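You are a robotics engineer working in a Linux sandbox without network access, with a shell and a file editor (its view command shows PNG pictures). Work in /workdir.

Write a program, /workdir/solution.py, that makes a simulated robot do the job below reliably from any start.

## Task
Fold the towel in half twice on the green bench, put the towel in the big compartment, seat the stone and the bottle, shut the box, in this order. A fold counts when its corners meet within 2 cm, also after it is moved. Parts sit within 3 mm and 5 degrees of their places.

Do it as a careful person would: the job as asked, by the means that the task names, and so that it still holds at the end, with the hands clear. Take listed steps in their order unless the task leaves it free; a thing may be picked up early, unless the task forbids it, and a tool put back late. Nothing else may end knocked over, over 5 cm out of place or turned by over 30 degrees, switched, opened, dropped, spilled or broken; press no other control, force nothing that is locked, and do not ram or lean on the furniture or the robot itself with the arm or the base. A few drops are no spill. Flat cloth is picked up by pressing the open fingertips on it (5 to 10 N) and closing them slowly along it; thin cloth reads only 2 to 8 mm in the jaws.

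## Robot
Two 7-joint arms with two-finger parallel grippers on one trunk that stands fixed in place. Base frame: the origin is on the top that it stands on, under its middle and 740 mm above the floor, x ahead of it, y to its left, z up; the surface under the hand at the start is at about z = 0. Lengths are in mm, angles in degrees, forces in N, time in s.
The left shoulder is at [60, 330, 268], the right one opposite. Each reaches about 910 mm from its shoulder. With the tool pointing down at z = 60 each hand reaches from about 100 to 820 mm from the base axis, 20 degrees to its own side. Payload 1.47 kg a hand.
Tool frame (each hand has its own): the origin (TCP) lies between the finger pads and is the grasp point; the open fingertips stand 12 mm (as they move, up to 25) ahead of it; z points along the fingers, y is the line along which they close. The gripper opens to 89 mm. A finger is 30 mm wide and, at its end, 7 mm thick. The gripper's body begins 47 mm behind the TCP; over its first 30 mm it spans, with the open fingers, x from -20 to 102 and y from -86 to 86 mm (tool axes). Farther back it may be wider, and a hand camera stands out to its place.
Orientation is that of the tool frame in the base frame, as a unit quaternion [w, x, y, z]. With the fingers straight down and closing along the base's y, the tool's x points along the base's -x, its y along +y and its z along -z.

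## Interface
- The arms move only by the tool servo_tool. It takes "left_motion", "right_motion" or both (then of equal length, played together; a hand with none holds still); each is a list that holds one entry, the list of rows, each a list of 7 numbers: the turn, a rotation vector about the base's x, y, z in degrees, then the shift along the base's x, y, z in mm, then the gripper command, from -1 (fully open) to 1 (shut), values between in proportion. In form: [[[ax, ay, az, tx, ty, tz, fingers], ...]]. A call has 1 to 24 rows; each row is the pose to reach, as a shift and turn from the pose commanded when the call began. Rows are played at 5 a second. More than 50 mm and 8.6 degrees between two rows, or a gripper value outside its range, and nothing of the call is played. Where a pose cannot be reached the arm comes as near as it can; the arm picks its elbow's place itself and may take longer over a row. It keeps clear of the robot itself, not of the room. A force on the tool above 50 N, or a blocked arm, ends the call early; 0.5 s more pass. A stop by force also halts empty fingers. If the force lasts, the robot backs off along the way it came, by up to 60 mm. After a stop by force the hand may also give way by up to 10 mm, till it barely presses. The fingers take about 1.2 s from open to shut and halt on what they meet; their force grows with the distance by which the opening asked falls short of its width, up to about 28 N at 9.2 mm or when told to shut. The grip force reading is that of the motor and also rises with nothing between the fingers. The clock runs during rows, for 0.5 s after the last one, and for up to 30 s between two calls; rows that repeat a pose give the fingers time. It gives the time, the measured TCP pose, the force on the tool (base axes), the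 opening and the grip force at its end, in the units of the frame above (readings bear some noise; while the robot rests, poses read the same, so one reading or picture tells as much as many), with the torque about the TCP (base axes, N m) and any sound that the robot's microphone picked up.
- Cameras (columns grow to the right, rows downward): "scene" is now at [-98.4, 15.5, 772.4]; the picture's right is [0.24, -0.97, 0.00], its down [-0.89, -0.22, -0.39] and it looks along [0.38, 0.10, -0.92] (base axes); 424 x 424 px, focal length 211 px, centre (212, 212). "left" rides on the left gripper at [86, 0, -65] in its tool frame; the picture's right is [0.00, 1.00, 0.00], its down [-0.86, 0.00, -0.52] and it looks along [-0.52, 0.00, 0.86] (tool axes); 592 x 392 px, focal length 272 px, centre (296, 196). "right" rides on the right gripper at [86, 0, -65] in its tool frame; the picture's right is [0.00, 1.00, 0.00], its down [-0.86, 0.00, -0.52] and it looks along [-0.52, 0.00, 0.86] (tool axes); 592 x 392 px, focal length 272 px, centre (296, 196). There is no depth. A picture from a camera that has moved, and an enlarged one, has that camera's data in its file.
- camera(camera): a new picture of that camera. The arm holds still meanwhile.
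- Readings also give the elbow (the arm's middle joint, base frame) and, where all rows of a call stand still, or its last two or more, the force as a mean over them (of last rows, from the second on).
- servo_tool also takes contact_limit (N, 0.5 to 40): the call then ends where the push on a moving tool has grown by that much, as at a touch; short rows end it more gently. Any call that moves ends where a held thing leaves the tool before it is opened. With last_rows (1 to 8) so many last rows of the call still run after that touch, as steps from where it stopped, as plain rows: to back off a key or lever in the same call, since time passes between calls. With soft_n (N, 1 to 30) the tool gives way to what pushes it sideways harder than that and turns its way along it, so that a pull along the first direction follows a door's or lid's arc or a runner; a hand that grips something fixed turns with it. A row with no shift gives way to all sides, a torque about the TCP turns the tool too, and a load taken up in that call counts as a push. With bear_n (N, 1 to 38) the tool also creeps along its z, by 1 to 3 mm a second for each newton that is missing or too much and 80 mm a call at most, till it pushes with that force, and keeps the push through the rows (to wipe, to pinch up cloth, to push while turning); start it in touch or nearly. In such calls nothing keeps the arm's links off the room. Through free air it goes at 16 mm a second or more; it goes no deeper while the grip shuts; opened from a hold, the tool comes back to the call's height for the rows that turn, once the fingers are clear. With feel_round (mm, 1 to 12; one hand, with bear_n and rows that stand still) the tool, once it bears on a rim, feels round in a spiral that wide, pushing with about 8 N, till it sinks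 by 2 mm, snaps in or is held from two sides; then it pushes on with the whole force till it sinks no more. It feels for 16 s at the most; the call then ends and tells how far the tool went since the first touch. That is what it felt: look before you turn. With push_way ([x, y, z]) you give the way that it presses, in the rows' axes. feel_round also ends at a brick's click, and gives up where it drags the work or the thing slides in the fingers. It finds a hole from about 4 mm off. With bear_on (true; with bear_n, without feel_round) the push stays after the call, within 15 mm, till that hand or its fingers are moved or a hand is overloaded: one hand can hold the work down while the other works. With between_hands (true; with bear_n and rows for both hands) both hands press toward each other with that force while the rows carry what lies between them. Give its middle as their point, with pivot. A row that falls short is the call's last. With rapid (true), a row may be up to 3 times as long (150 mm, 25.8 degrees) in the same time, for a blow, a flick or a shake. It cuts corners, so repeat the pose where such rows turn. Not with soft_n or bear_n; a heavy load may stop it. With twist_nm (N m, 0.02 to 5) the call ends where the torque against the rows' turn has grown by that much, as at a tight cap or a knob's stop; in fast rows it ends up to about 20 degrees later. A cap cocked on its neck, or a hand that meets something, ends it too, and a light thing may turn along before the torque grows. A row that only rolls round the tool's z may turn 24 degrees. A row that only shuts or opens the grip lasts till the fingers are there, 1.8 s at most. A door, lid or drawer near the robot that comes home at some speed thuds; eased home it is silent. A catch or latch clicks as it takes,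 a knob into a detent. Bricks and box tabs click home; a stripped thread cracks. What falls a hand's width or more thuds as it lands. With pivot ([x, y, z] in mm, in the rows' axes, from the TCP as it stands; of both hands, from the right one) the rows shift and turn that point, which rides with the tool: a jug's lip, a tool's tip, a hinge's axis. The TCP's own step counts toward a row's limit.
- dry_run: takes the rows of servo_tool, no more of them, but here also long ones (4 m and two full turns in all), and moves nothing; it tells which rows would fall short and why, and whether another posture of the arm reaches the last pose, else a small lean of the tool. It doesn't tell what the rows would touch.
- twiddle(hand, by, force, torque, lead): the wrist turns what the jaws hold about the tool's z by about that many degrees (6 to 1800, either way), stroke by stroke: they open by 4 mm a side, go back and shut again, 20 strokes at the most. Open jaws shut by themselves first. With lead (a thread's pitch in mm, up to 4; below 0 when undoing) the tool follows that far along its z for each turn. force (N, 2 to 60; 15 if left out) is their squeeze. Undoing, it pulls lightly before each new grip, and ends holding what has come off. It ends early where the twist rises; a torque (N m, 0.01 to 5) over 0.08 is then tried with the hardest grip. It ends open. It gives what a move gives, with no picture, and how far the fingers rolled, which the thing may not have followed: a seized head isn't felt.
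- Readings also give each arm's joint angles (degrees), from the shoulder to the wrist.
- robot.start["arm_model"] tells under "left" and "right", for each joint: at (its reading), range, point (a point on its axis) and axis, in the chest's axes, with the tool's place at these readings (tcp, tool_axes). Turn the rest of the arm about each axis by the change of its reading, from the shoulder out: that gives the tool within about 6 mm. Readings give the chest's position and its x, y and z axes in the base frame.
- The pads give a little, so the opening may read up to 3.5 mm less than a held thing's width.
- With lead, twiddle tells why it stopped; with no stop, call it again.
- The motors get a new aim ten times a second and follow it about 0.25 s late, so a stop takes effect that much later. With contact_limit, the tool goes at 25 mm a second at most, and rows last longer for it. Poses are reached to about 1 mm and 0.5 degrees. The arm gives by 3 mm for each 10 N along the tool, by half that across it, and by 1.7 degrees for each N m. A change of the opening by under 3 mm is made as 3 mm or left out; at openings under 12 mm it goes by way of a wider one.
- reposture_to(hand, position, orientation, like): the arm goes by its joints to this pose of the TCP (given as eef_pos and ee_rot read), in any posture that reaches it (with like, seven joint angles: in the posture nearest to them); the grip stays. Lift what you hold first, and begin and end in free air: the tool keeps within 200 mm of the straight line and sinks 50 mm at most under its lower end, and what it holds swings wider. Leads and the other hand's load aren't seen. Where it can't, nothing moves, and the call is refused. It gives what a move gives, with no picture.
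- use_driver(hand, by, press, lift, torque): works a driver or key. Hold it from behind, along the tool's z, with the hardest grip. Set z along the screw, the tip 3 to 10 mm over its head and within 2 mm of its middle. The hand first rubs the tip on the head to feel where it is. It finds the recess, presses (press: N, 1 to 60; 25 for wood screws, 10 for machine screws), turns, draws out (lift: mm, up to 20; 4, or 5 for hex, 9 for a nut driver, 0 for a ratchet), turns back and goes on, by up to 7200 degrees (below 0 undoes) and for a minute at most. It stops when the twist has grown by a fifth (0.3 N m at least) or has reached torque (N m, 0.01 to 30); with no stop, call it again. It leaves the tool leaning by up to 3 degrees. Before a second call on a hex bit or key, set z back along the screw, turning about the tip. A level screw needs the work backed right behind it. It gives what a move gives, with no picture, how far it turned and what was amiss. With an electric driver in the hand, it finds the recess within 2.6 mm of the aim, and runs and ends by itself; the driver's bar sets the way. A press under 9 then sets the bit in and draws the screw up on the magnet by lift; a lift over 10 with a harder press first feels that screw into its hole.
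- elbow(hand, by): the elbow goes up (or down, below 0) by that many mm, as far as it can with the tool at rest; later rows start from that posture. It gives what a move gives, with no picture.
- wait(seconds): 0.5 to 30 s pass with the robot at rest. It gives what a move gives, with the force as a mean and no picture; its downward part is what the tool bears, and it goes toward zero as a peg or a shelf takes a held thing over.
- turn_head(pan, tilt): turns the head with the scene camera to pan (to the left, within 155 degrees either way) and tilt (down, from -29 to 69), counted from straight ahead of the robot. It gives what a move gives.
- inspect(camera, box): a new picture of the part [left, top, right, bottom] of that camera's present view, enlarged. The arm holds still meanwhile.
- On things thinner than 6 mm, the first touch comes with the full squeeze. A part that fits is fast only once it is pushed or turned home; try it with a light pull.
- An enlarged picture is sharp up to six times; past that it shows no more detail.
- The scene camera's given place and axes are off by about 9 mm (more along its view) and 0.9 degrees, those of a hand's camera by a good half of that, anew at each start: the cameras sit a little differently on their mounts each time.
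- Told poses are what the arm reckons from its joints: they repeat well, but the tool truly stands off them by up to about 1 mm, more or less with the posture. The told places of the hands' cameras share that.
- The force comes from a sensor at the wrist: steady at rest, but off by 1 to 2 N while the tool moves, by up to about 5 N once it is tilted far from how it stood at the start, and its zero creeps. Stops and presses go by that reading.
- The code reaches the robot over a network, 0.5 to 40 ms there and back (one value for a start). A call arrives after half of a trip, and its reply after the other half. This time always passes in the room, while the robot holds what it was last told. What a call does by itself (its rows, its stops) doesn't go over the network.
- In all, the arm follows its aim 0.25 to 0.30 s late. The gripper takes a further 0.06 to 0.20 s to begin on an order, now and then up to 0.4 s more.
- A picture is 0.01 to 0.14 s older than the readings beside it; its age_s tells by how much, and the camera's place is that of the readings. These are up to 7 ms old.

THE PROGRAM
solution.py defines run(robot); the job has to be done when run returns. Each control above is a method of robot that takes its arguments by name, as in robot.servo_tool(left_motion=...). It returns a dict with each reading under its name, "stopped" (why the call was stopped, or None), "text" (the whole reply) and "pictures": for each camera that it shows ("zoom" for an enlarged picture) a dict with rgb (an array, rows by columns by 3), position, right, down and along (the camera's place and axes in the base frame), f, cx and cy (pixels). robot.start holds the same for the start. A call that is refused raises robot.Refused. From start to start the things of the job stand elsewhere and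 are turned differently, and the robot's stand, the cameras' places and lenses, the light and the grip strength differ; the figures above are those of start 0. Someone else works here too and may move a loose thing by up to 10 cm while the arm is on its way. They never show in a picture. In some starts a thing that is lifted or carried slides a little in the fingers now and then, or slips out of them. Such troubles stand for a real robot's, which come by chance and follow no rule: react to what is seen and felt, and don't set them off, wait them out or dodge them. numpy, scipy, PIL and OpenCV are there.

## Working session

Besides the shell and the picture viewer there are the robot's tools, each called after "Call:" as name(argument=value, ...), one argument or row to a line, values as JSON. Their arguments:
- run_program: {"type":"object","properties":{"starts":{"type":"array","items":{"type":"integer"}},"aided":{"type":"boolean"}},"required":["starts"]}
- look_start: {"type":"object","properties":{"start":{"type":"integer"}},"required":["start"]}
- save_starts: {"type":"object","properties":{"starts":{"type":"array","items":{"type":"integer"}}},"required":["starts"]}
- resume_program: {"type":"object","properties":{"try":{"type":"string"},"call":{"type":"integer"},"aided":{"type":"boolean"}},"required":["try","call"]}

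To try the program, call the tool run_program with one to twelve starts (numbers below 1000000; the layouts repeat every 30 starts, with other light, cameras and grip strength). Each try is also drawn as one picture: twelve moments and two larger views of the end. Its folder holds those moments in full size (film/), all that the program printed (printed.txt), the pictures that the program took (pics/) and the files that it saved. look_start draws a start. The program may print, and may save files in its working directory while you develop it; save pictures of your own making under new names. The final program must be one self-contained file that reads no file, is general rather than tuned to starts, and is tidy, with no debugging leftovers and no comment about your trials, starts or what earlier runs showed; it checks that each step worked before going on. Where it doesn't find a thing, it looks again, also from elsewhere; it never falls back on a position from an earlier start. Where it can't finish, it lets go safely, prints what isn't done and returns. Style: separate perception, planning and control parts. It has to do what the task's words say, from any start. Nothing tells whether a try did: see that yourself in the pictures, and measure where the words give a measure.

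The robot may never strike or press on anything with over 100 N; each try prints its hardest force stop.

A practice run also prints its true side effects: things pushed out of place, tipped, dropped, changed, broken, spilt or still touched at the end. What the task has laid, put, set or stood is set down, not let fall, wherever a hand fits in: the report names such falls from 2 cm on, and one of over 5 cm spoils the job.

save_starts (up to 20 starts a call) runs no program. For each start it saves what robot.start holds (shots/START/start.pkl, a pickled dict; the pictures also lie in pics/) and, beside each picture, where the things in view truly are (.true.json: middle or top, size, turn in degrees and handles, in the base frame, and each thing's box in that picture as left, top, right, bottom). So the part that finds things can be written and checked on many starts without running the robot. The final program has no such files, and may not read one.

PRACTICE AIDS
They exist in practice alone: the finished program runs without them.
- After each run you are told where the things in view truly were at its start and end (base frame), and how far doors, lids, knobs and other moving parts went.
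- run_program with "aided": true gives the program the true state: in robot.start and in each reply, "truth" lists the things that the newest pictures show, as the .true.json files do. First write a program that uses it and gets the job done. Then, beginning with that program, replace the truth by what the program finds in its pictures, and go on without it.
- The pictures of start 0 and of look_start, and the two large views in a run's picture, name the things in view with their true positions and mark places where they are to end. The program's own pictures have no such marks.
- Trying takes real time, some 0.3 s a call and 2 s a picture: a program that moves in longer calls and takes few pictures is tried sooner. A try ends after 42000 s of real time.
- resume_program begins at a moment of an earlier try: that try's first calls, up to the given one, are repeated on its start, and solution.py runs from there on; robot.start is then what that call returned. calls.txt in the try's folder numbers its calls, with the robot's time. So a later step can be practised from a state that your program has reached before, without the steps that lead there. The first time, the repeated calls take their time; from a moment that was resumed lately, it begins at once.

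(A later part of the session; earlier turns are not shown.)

View /workdir/dev/survey0.png

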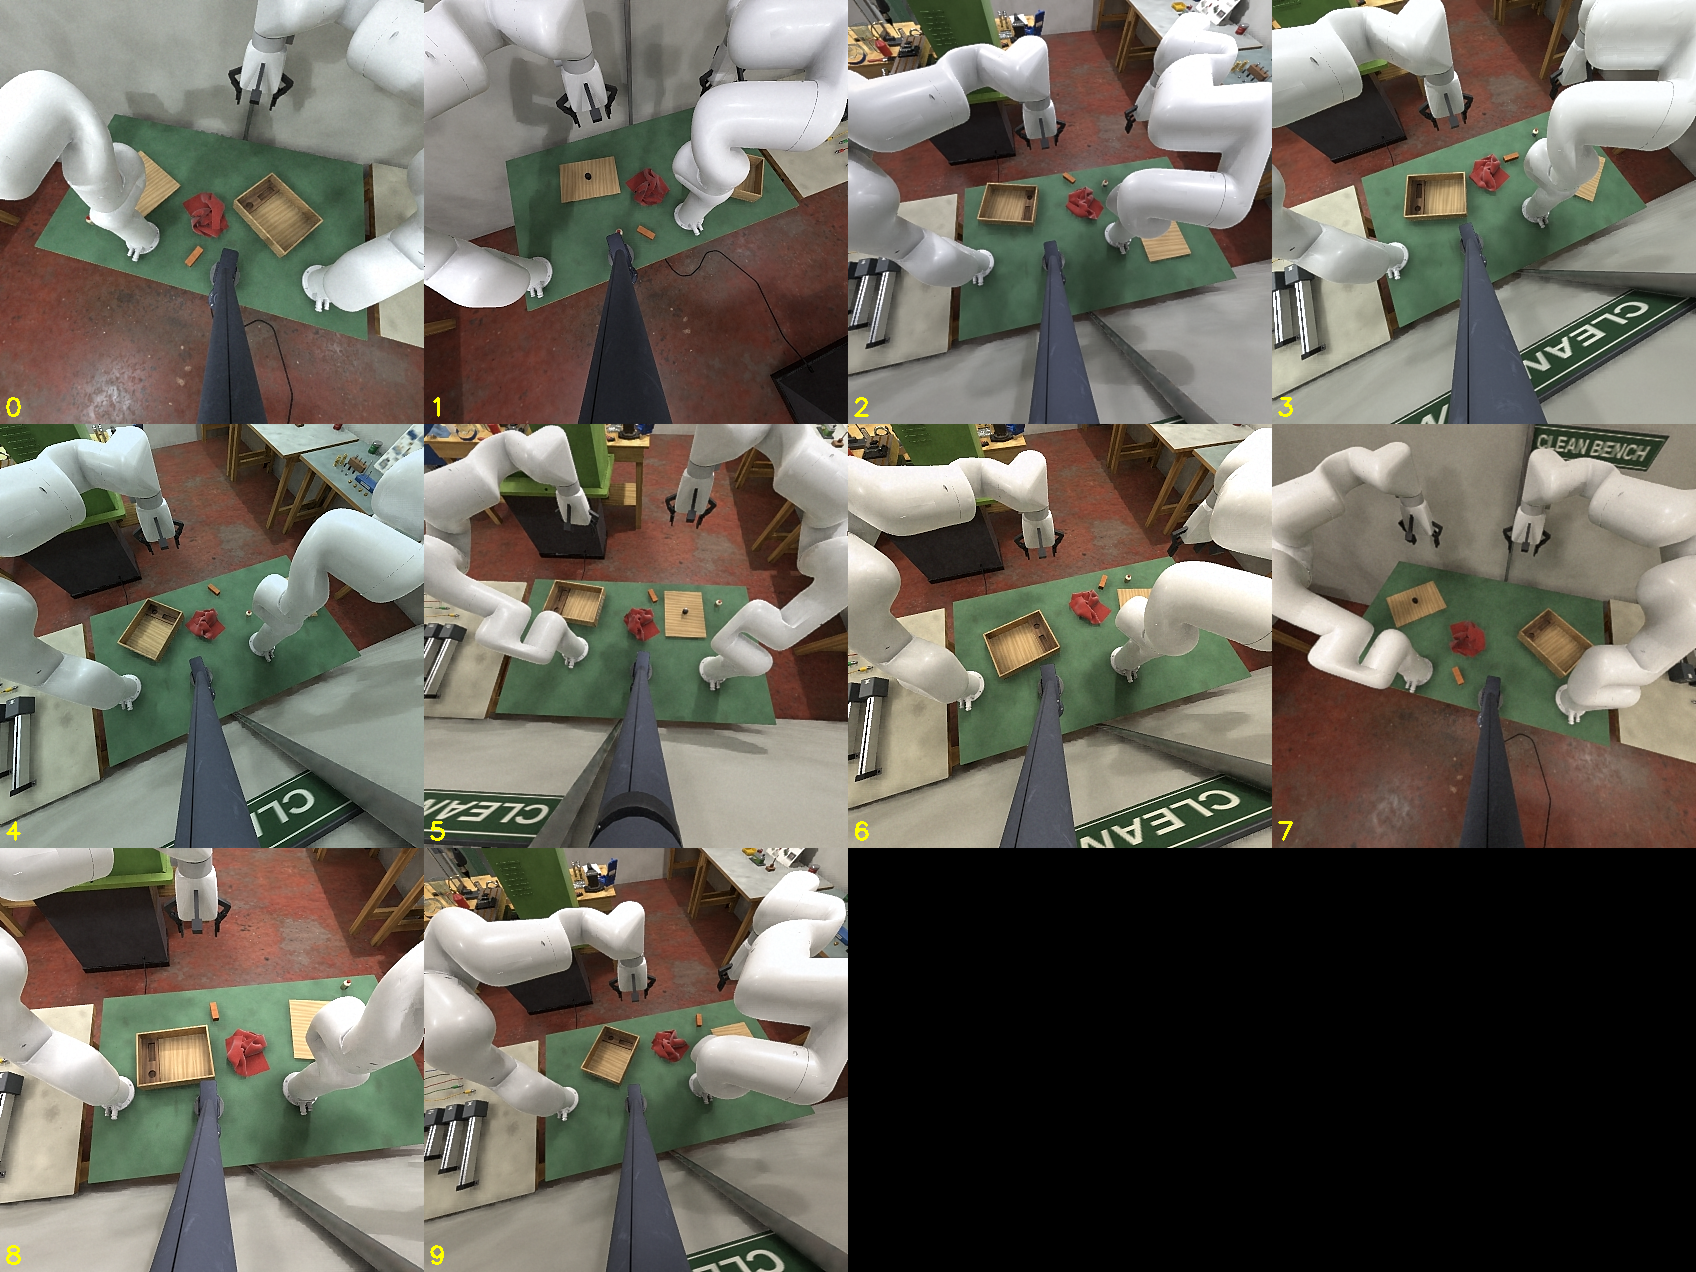

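View /workdir/dev/survey1.png

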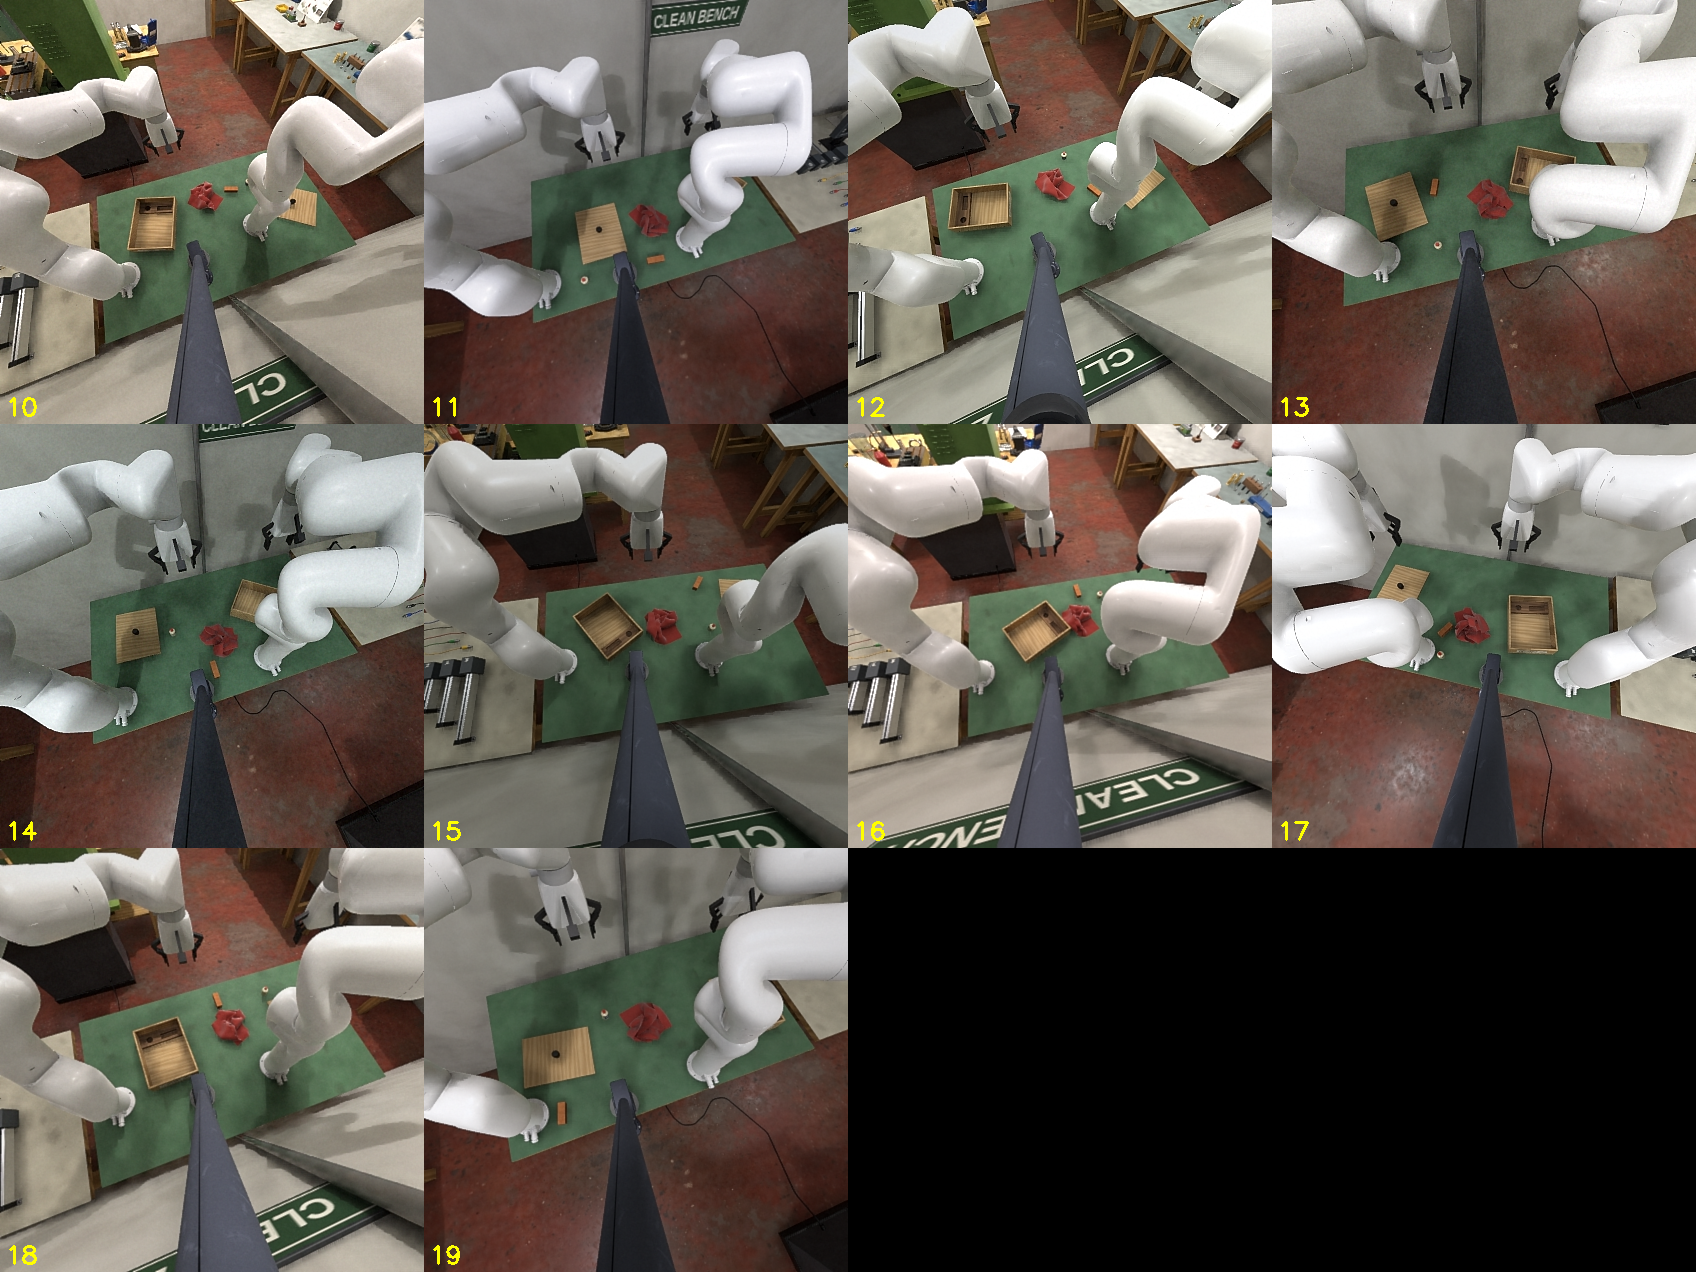

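```bash
cd /workdir; cat > dev/maps.py <<'E'
import json,pickle,numpy as np,cv2,glob,sys
def rect(c,size,yaw):
    a=np.radians(yaw);R=np.array([[np.cos(a),-np.sin(a)],[np.sin(a),np.cos(a)]])
    return np.array(c[:2])+(np.array([[1,1],[1,-1],[-1,-1],[-1,1]])*np.array(size[:2])/2)@R.T
S=0.27
def px(p): p=np.atleast_2d(p); return np.stack([(800-p[:,1])*S,(700-p[:,0])*S],1).astype(np.int32)
ims=[]
for s in range(20):
    things={}
    for c in ['scene','left','right']:
        for t in json.load(open(f'shots/{s}/pics/000_{c}.true.json'))['things']: things[t['name']]=t
    im=np.full((int(950*S),int(1650*S),3),255,np.uint8)
    t=things['green bench'];cv2.fillPoly(im,[px(rect(t['top'],t['size'],t['yaw']))],(150,200,150))
    for n,col in [('cleaning kit box',(50,100,150)),('kit box lid',(120,190,230)),('oilstone',(0,100,255)),('dropper bottle',(255,0,0))]:
        if n in things:
            t=things[n];cv2.fillPoly(im,[px(rect(t['centre'],t['size'],t['yaw']))],col)
    t=things['towel'];cv2.polylines(im,[px(np.array(t['corners']))],True,(0,0,255),1)
    for i,c in enumerate(t['own_corners']): cv2.circle(im,tuple(px(np.array(c))[0].tolist()),2,(0,0,0) if i==3 else (0,0,255),-1)
    for c,r in [((60,330),63),((60,-330),63),((0,0),50)]: cv2.circle(im,tuple(px(np.array(c))[0].tolist()),int(r*S),(90,90,90),-1)
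    cv2.rectangle(im,(5,5),(5+int(300*S),5+int(300*S)),(0,0,255),1) if s==0 else None
    cv2.putText(im,str(s),(5,250),0,0.7,(0,0,0),2)
    ims.append(im)
cv2.imwrite('dev/maps.png',np.vstack([np.hstack(ims[i*4:i*4+4]) for i in range(5)]))
ims=[]
for s in range(20):
    d=pickle.load(open(f'shots/{s}/start.pkl','rb'))
    b=[t for t in json.load(open(f'shots/{s}/pics/000_scene.true.json'))['things'] if t['name']=='towel'][0]['box']
    cx,cy=(b[0]+b[2])//2,(b[1]+b[3])//2
    ims.append(cv2.resize(d['pictures']['scene']['rgb'][cy-32:cy+32,cx-32:cx+32,::-1],(320,320),interpolation=cv2.INTER_CUBIC))
cv2.imwrite('dev/towels.png',np.vstack([np.hstack(ims[i*5:i*5+5]) for i in range(4)]))
E
python3 dev/maps.py
```

```text
(no output)
```

View /workdir/dev/maps.png

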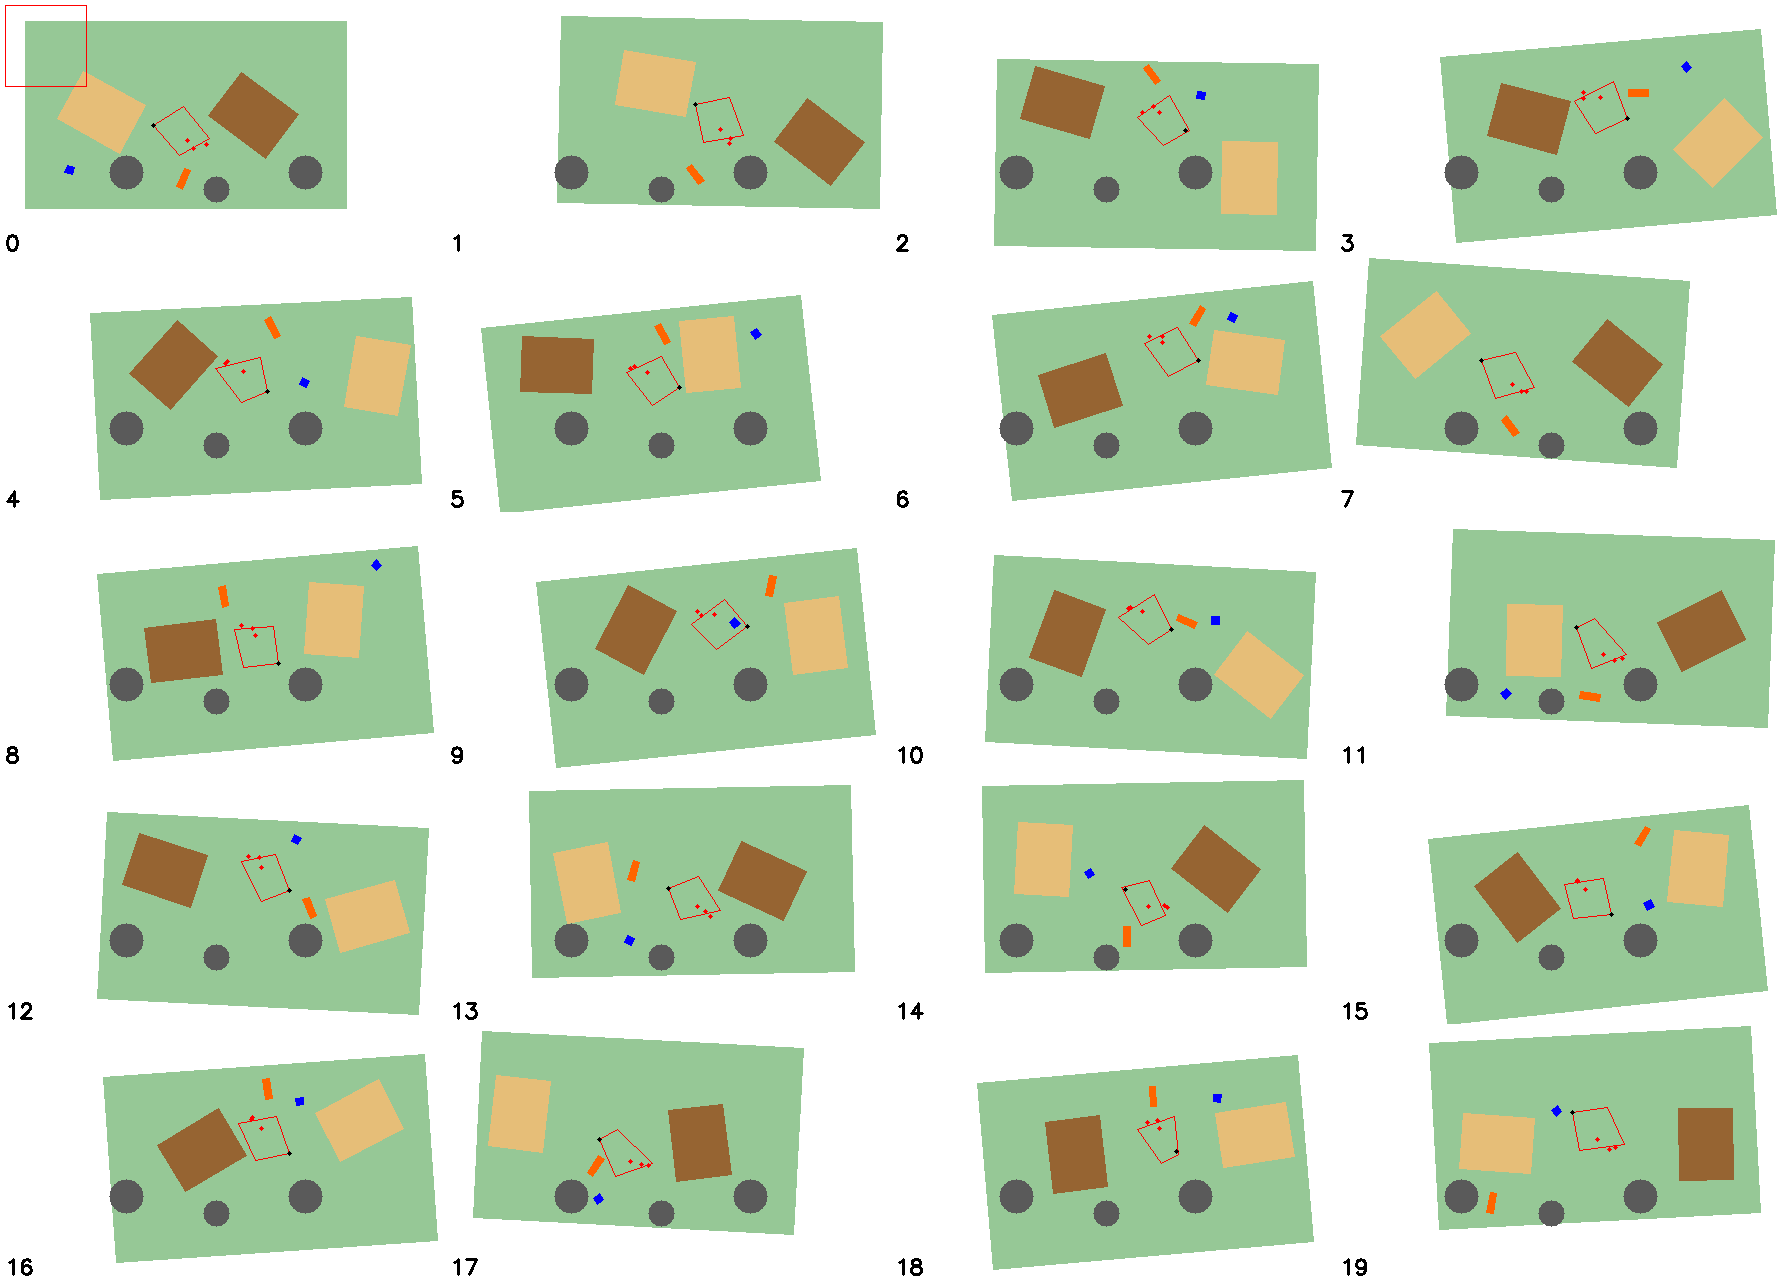

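View /workdir/dev/towels.png

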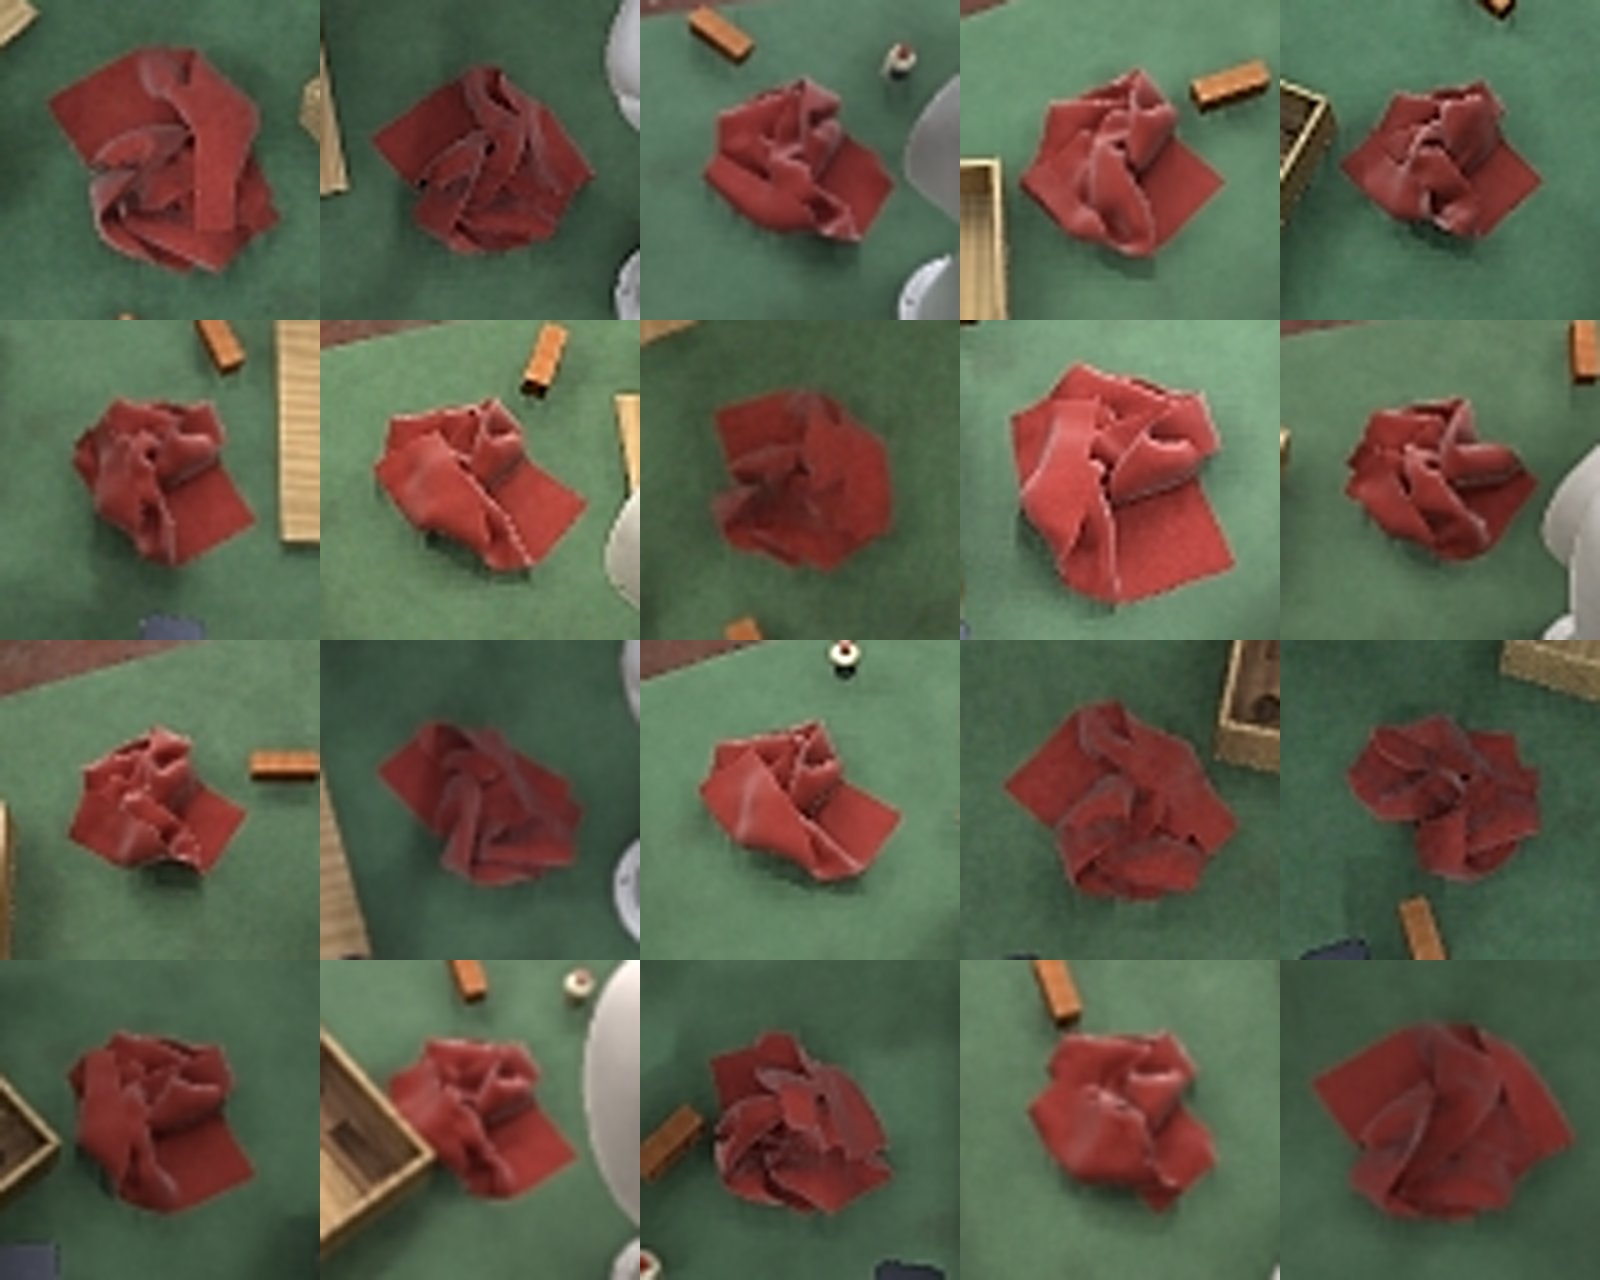

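```bash
cd /workdir; cat > solution.py <<'E'
import numpy as np, time, os, sys, pickle
from scipy.spatial.transform import Rotation as Rot
def q2R(q): return Rot.from_quat([q[1],q[2],q[3],q[0]])
DOWN=Rot.from_quat([0,1,0,0])
def down(yaw,pitch=0): return Rot.from_euler('z',yaw,degrees=True)*Rot.from_euler('y',pitch,degrees=True)*DOWN
class C:
    def __init__(s,r): s.r=r; s.last=r.start; s.g={'left':-1,'right':-1}
    def pose(s,h): return np.array(s.last[h+'_eef_pos']),q2R(s.last[h+'_ee_rot'])
    def go(s,h,p,R,g=None,step=45,**kw):
        p0,R0=s.pose(h); g=s.g[h] if g is None else g; s.g[h]=g
        d=np.array(p)-p0; rv=(R*R0.inv()).as_rotvec(degrees=True)
        n=int(max(1,np.ceil(np.linalg.norm(d)/step),np.ceil(np.linalg.norm(rv)/8)))
        rows=[[*(rv*k/n),*(d*k/n),g] for k in range(1,n+1)]
        t=time.time()
        s.last=s.r.servo_tool(**{h+'_motion':[[[float(x) for x in r] for r in rows]]},**kw)
        print('go',h,p,'->',s.last[h+'_eef_pos'],s.last['stopped'],'t',s.last['time'],'real',round(time.time()-t,1),list(s.last['pictures']))
def run(robot):
    print(os.getcwd(), os.listdir('.'), os.path.exists('/workdir/dev'), sys.version, os.cpu_count())
    print([m for m in dir(robot) if not m.startswith('_')])
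    c=C(robot)
    print(robot.start.get('truth'))
    c.go('right',[330,110,260],down(0,31))
    print(c.last['text'])
    t=time.time(); r=robot.camera(camera='right'); print(time.time()-t, r['text'])
    c.go('right',[280,110,130],down(0,0))
    robot.camera(camera='right')
    robot.inspect(camera='right',box=[148,0,444,196])
    c.go('right',[370,-138,250],down(0,31))
    robot.camera(camera='right')
    c.go('right',[380,-100,150],down(0,15))
    robot.camera(camera='right')
    c.go('right',[380,-200,300],down(0,0))
    r=robot.turn_head(pan=0,tilt=60); print(r['text'])
    robot.camera(camera='scene')
    t=time.time(); r=robot.inspect(camera='scene',box=[130,150,230,250]); print(time.time()-t, r['text'], {k:(v.shape if k=='rgb' else v) for k,v in r['pictures']['zoom'].items()})
    r=robot.inspect(camera='scene',box=[100,100,312,312]); print({k:(v.shape if k=='rgb' else v) for k,v in r['pictures']['zoom'].items()})
    c.go('left',[370,430,250],down(0,31))
    robot.camera(camera='left')
    c.go('left',[370,430,120],down(0,0))
    r=robot.camera(camera='left')
    print(r.get('truth'))
    print(robot.dry_run(left_motion=[[[0,0,0,600,0,0,-1]]]))
E
```

```text
(no output)
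```

Call:
run_program(
  starts=[0],
  aided=true,
)

```text
start 0: the program ran to its end; ended at 15 s after 19 calls; force stops 0; side effects: none; picture: runs/003_start0/film.png
truly, at the start (base frame, mm): towel middle [200.0, 112.0, 16.0], its own corners [[180.0, 106.0, 1.0], [164.0, 37.0, 12.0], [151.0, 84.0, 24.0], [236.0, 231.0, 1.0]], 26% lying open; green bench top [274.0, 112.0, 0.0], turned -90.0 degrees; big compartment top [255.0, -162.0, 6.0], turned -37.0 degrees; cleaning kit box middle [273.0, -138.0, 31.0], turned -37.0 degrees; oilstone middle [38.0, 120.0, 13.0], turned 157.0 degrees; dropper bottle middle [71.0, 542.0, 23.0], turned 163.0 degrees; kit box lid middle [284.0, 424.0, 20.0], turned -29.0 degrees
truly, at the end (base frame, mm): towel middle [200.0, 112.0, 16.0], its own corners [[180.0, 106.0, 1.0], [164.0, 37.0, 12.0], [151.0, 84.0, 24.0], [236.0, 231.0, 1.0]], 26% lying open; green bench top [274.0, 112.0, 0.0], turned -90.0 degrees; big compartment top [255.0, -162.0, 6.0], turned -37.0 degrees; cleaning kit box middle [273.0, -138.0, 31.0], turned -37.0 degrees; oilstone middle [38.0, 120.0, 13.0], turned 157.0 degrees; kit box lid middle [284.0, 424.0, 20.0], turned -29.0 degrees
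ght': array([ 0.0016, -1.    ,  0.    ]), 'down': array([-0.8654, -0.0014, -0.5011]), 'along': array([ 5.011e-01,  8.000e-04, -8.654e-01]), 'f': 421.7, 'cx': 224.0, 'cy': 224.0, 'age_s': 0.092, 'rgb': (424, 424, 3)}
go left [370, 430, 250] -> [369.3, 430.7, 250.1] None t 12.4 real 1.8 []
go left [370, 430, 120] -> [370.9, 429.3, 119.9] None t 14.7 real 1.2 []
[{'name': 'towel', 'centre': [200.0, 112.0, 16.0], 'corners': [[304.0, 122.0, 20.0], [236.0, 231.0, 1.0], [125.0, 137.0, 23.0], [187.0, 23.0, 1.0]], 'top_z': 56.0, 'own_corners': [[180.0, 106.0, 1.0], [164.0, 37.0, 12.0], [151.0, 84.0, 24.0], [236.0, 231.0, 1.0]], 'lies_open': 0.26}, {'name': 'green bench', 'top': [274.0, 112.0, 0.0], 'size': [1190.0, 690.0], 'yaw': -90.0}, {'name': 'big compartment', 'top': [255.0, -162.0, 6.0], 'size': [188.0, 188.0], 'yaw': -37.0}, {'name': 'cleaning kit box', 'centre': [273.0, -138.0, 31.0], 'size': [202.0, 264.0, 62.0], 'yaw': -37.0, 'tilt': 0, 'foot_top_z': [0.0, 62.0]}, {'name': 'oilstone', 'centre': [38.0, 120.0, 13.0], 'size': [75.0, 25.0, 25.0], 'yaw': 157.0, 'tilt': 0, 'foot_top_z': [0.0, 25.0]}, {'name': 'kit box lid', 'centre': [284.0, 424.0, 20.0], 'size': [202.0, 264.0, 39.0], 'yaw': -29.0, 'tilt': 0, 'foot_top_z': [0.0, 39.0]}]
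{'stopped': None, 'text': 'left hand would fall short: row 1 (row 1: the arm is stretched; short by 201.0 mm and 0.0 degrees; no clear posture reaches the last pose from here)', 'left hand would fall short': 'row 1 (row 1: the arm is stretched; short by 201.0 mm and 0.0 degrees; no clear posture reaches the last pose from here)', 'truth': [{'name': 'towel', 'centre': [200.0, 112.0, 16.0], 'corners': [[304.0, 122.0, 20.0], [236.0, 231.0, 1.0], [125.0, 137.0, 23.0], [187.0, 23.0, 1.0]], 'top_z': 56.0, 'own_corners': [[180.0, 106.0, 1.0], [164.0, 37.0, 12.0], [151.0, 84.0, 24.0], [236.0, 231.0, 1.0]], 'lies_open': 0.26}, {'name': 'green bench', 'top': [274.0, 112.0, 0.0], 'size': [1190.0, 690.0], 'yaw': -90.0}, {'name': 'big compartment', 'top': [255.0, -162.0, 6.0], 'size': [188.0, 188.0], 'yaw': -37.0}, {'name': 'cleaning kit box', 'centre': [273.0, -138.0, 31.0], 'size': [202.0, 264.0, 62.0], 'yaw': -37.0, 'tilt': 0, 'foot_top_z': [0.0, 62.0]}, {'name': 'oilstone', 'centre': [38.0, 120.0, 13.0], 'size': [75.0, 25.0, 25.0], 'yaw': 157.0, 'tilt': 0, 'foot_top_z': [0.0, 25.0]}, {'name': 'kit box lid', 'centre': [284.0, 424.0, 20.0], 'size': [202.0, 264.0, 39.0], 'yaw': -29.0, 'tilt': 0, 'foot_top_z': [0.0, 39.0]}], 'pictures': {}}
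```

```bash
cd /workdir; ls -R runs/003_start0 | head -60; cut -c1-400 runs/003_start0/printed.txt; cat runs/003_start0/calls.txt | cut -c1-200
```

```text
runs/003_start0:
calls.txt
film
film.png
pics
printed.txt
solution.py

runs/003_start0/film:
00_0s.png
01_0s.png
02_6s.png
03_6s.png
04_6s.png
05_9s.png
06_9s.png
07_15s.png
08_15s.png
09_15s.png
10_15s.png
11_15s.png

runs/003_start0/pics:
000_left.json
000_left.png
000_right.json
000_right.png
000_scene.json
000_scene.png
002_right.json
002_right.png
004_right.json
004_right.png
005_zoom.json
005_zoom.png
007_right.json
007_right.png
010_right.json
010_right.png
013_scene.json
013_scene.png
014_zoom.json
014_zoom.png
015_zoom.json
015_zoom.png
017_left.json
017_left.png
020_left.json
020_left.png
/workdir/runs/003_start0 ['.link', 'solution.py', 'printed.txt', 'pics'] True 3.13.15 (main, Aug  5 2026, 12:25:43) [GCC 15.3.0] 2
['Refused', 'start']
[{'name': 'towel', 'centre': [200.0, 112.0, 16.0], 'corners': [[304.0, 122.0, 20.0], [236.0, 231.0, 1.0], [125.0, 137.0, 23.0], [187.0, 23.0, 1.0]], 'top_z': 56.0, 'own_corners': [[180.0, 106.0, 1.0], [164.0, 37.0, 12.0], [151.0, 84.0, 24.0], [236.0, 231.0, 1.0]], 'lies_open': 0.26}, {'name': 'green bench', 'top': [274.0, 112.0, 0.0], 'size': [1190.0, 690.0], 'yaw': -90.0}, {'name': 'big compartme
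go right [330, 110, 260] -> [329.5, 110.3, 260.5] None t 1.4 real 0.8 []
time: 1.4
left_eef_pos: [68.2, 730.6, 273.5]
left_ee_rot: [0.0, 0.0, 1.0, 0.0]
left_wrist_force: [0.0, 0.1, 0.1]
left_moment: [-0.01, 0.0, 0.0]
left_grip_width: 88.9
left_gripper_force: 0.0
left_joint angles: [-86.5, -14.8, -2.1, 124.8, -0.6, 69.9, 91.7]
left_elbow: [57.2, 306.2, 565.1]
right_eef_pos: [329.5, 110.3, 260.5]
right_ee_rot: [-0.267, 0.0, 0.964, -0.002]
right_wrist_force: [0.6, 0.2, 0.5]
right_moment: [-0.04, 0.06, 0.02]
right_grip_width: 88.9
right_gripper_force: 0.1
right_joint angles: [38.1, 25.5, 12.9, 79.9, 17.9, 95.6, -130.7]
right_elbow: [188.1, -215.1, 511.0]
right joints allow a turn about the tool's z of: [320.0, -50.0]
chest position: [-0.0, -0.0, 268.0]
chest axes: [[1.0, 0.0, 0.0], [0.0, 1.0, 0.0], [0.0, 0.0, 1.0]]
head pan, tilt: [14.1, 66.8]
0.3138144016265869 taken
go right [280, 110, 130] -> [281.4, 109.6, 130.0] None t 2.8 real 0.7 []
go right [370, -138, 250] -> [368.9, -137.9, 249.8] None t 4.8 real 1.1 []
go right [380, -100, 150] -> [379.9, -100.6, 149.4] None t 6.0 real 0.7 []
go right [380, -200, 300] -> [380.3, -199.4, 300.9] None t 7.8 real 0.9 []
time: 8.9
left_eef_pos: [68.2, 730.6, 273.5]
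left_ee_rot: [0.0, 0.0, 1.0, 0.0]
left_wrist_force: [0.1, 0.1, 0.0]
left_moment: [-0.02, 0.02, 0.0]
left_grip_width: 88.9
left_gripper_force: 0.0
left_joint angles: [-86.5, -14.8, -2.1, 124.8, -0.6, 70.0, 91.7]
left_elbow: [57.2, 306.2, 565.1]
right_eef_pos: [380.5, -199.4, 300.3]
right_ee_rot: [0.003, -0.001, 1.0, 0.001]
right_wrist_force: [0.0, -0.2, 0.0]
right_moment: [0.03, 0.0, -0.01]
right_grip_width: 88.9
right_gripper_force: 0.2
right_joint angles: [28.5, -26.3, -5.1, 130.1, -2.4, 75.8, -155.6]
right_elbow: [-10.9, -374.0, 554.1]
chest position: [-0.0, -0.0, 268.0]
chest axes: [[1.0, 0.0, 0.0], [0.0, 1.0, 0.0], [0.0, 0.0, 1.0]]
head pan, tilt: [0.1, 59.9]
0.17932415008544922 4.24 times; it has an f, cx and cy of its own {'position': array([-8.690e+01,  1.000e-01,  7.806e+02]), 'right': array([ 0.0016, -1.    ,  0.    ]), 'down': array([-0.8654, -0.0014, -0.5011]), 'along': array([ 5.011e-01,  8.000e-04, -8.654e-01]), 'f': 894.1, 'cx': 347.7, 'cy': 262.9, 'age_s': 0.082, 'rgb': (424, 424, 3)}
{'position': array([-8.690e+01,  1.000e-01,  7.806e+02]), 'right': array([ 0.0016, -1.    ,  0.    ]), 'down': array([-0.8654, -0.0014, -0.5011]), 'along': array([ 5.011e-01,  8.000e-04, -8.654e-01]), 'f': 421.7, 'cx': 224.0, 'cy': 224.0, 'age_s': 0.092, 'rgb': (424, 424, 3)}
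go left [370, 430, 250] -> [369.3, 430.7, 250.1] None t 12.4 real 1.8 []
go left [370, 430, 120] -> [370.9, 429.3, 119.9] None t 14.7 real 1.2 []
[{'name': 'towel', 'centre': [200.0, 112.0, 16.0], 'corners': [[304.0, 122.0, 20.0], [236.0, 231.0, 1.0], [125.0, 137.0, 23.0], [187.0, 23.0, 1.0]], 'top_z': 56.0, 'own_corners': [[180.0, 106.0, 1.0], [164.0, 37.0, 12.0], [151.0, 84.0, 24.0], [236.0, 231.0, 1.0]], 'lies_open': 0.26}, {'name': 'green bench', 'top': [274.0, 112.0, 0.0], 'size': [1190.0, 690.0], 'yaw': -90.0}, {'name': 'big compartme
{'stopped': None, 'text': 'left hand would fall short: row 1 (row 1: the arm is stretched; short by 201.0 mm and 0.0 degrees; no clear posture reaches the last pose from here)', 'left hand would fall short': 'row 1 (row 1: the arm is stretched; short by 201.0 mm and 0.0 degrees; no clear posture reaches the last pose from here)', 'truth': [{'name': 'towel', 'centre': [200.0, 112.0, 16.0], 'corners
1 1.4 s servo_tool
2 1.4 s camera
3 2.8 s servo_tool
4 2.8 s camera
5 2.9 s inspect
6 4.8 s servo_tool
7 4.9 s camera
8 6.0 s servo_tool
9 6.0 s camera
10 7.8 s servo_tool
11 8.9 s turn_head
12 8.9 s camera
13 9.0 s inspect
14 9.0 s inspect
15 12.4 s servo_tool
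16 12.4 s camera
17 14.7 s servo_tool
18 14.7 s camera
19 14.8 s dry_run
```

View /workdir/runs/003_start0/film.png

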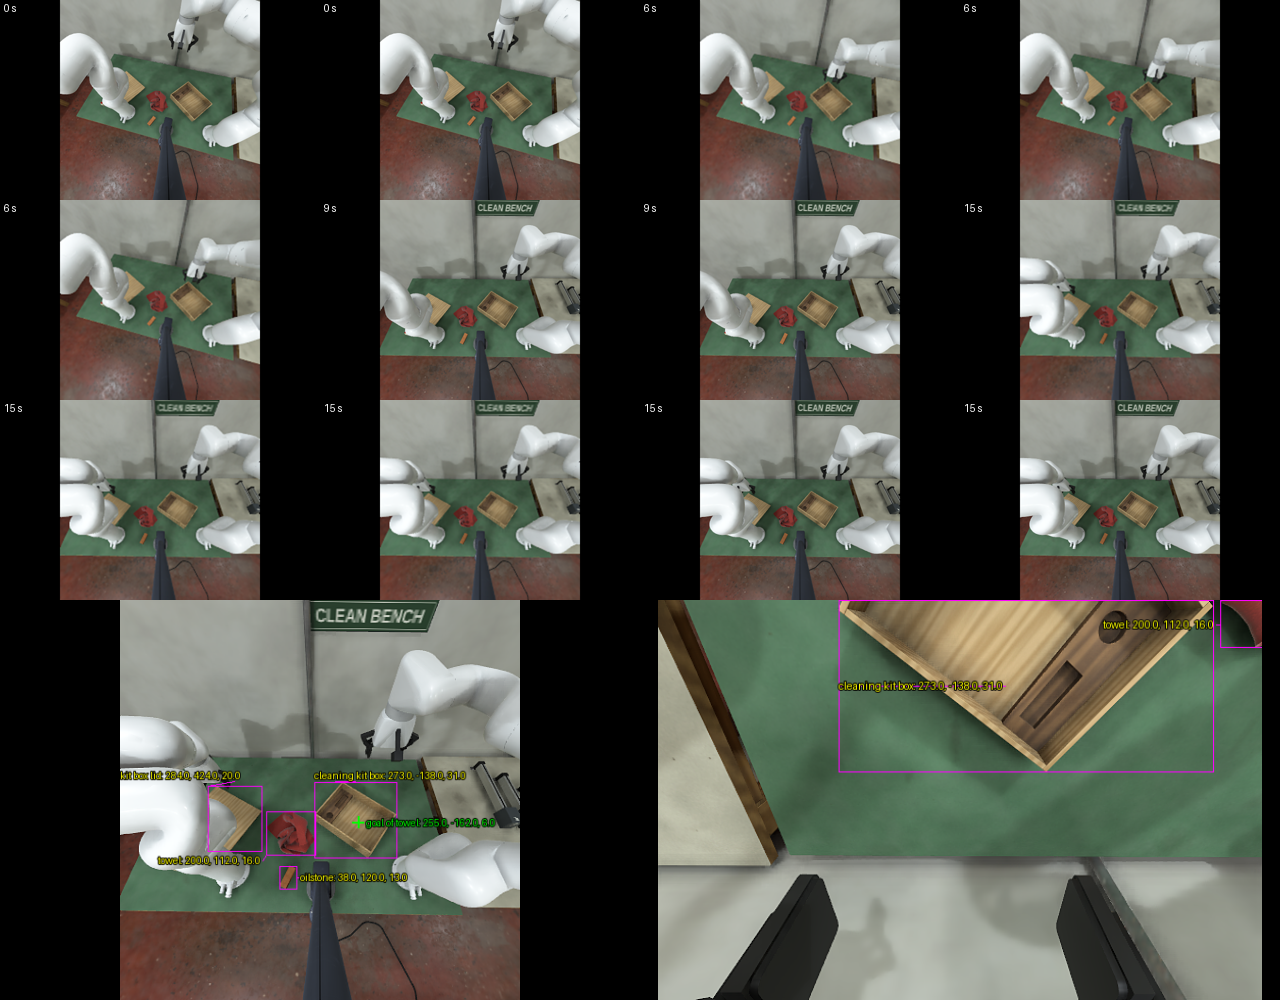

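```bash
cd /workdir; cat > dev/mont.py <<'E'
import sys,cv2,numpy as np,glob,os
def mont(files,out,cols=3,w=592,h=392):
    ims=[]
    for f in files:
        im=cv2.imread(f); s=min(w/im.shape[1],h/im.shape[0]); im=cv2.resize(im,None,fx=s,fy=s,interpolation=cv2.INTER_AREA if s<1 else cv2.INTER_CUBIC)
        c=np.zeros((h,w,3),np.uint8); c[:min(h,im.shape[0]),:min(w,im.shape[1])]=im[:h,:w]
        lab=os.path.basename(f)[:-4]
        d=[x for x in f.split('/') if '_start' in x]
        if d and len({os.path.dirname(x) for x in files})>1: lab=d[0].replace('start','s')+' '+lab
        cv2.putText(c,lab,(3,14),0,0.45,(0,0,0),3); cv2.putText(c,lab,(3,14),0,0.45,(0,255,255),1); ims.append(c)
    while len(ims)%cols: ims.append(np.zeros_like(ims[0]))
    cv2.imwrite(out,np.vstack([np.hstack(ims[i:i+cols]) for i in range(0,len(ims),cols)]))
if __name__=='__main__':
    cols=int(sys.argv[1]); w,h=map(int,sys.argv[2].split('x'))
    mont(sys.argv[3:],'/workdir/dev/m.png',cols,w,h)
E
cd runs/003_start0/pics; python3 /workdir/dev/mont.py 3 592x392 002_right.png 004_right.png 005_zoom.png 007_right.png 010_right.png 014_zoom.png 015_zoom.png 017_left.png 020_left.png
```

```text
(no output)
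```

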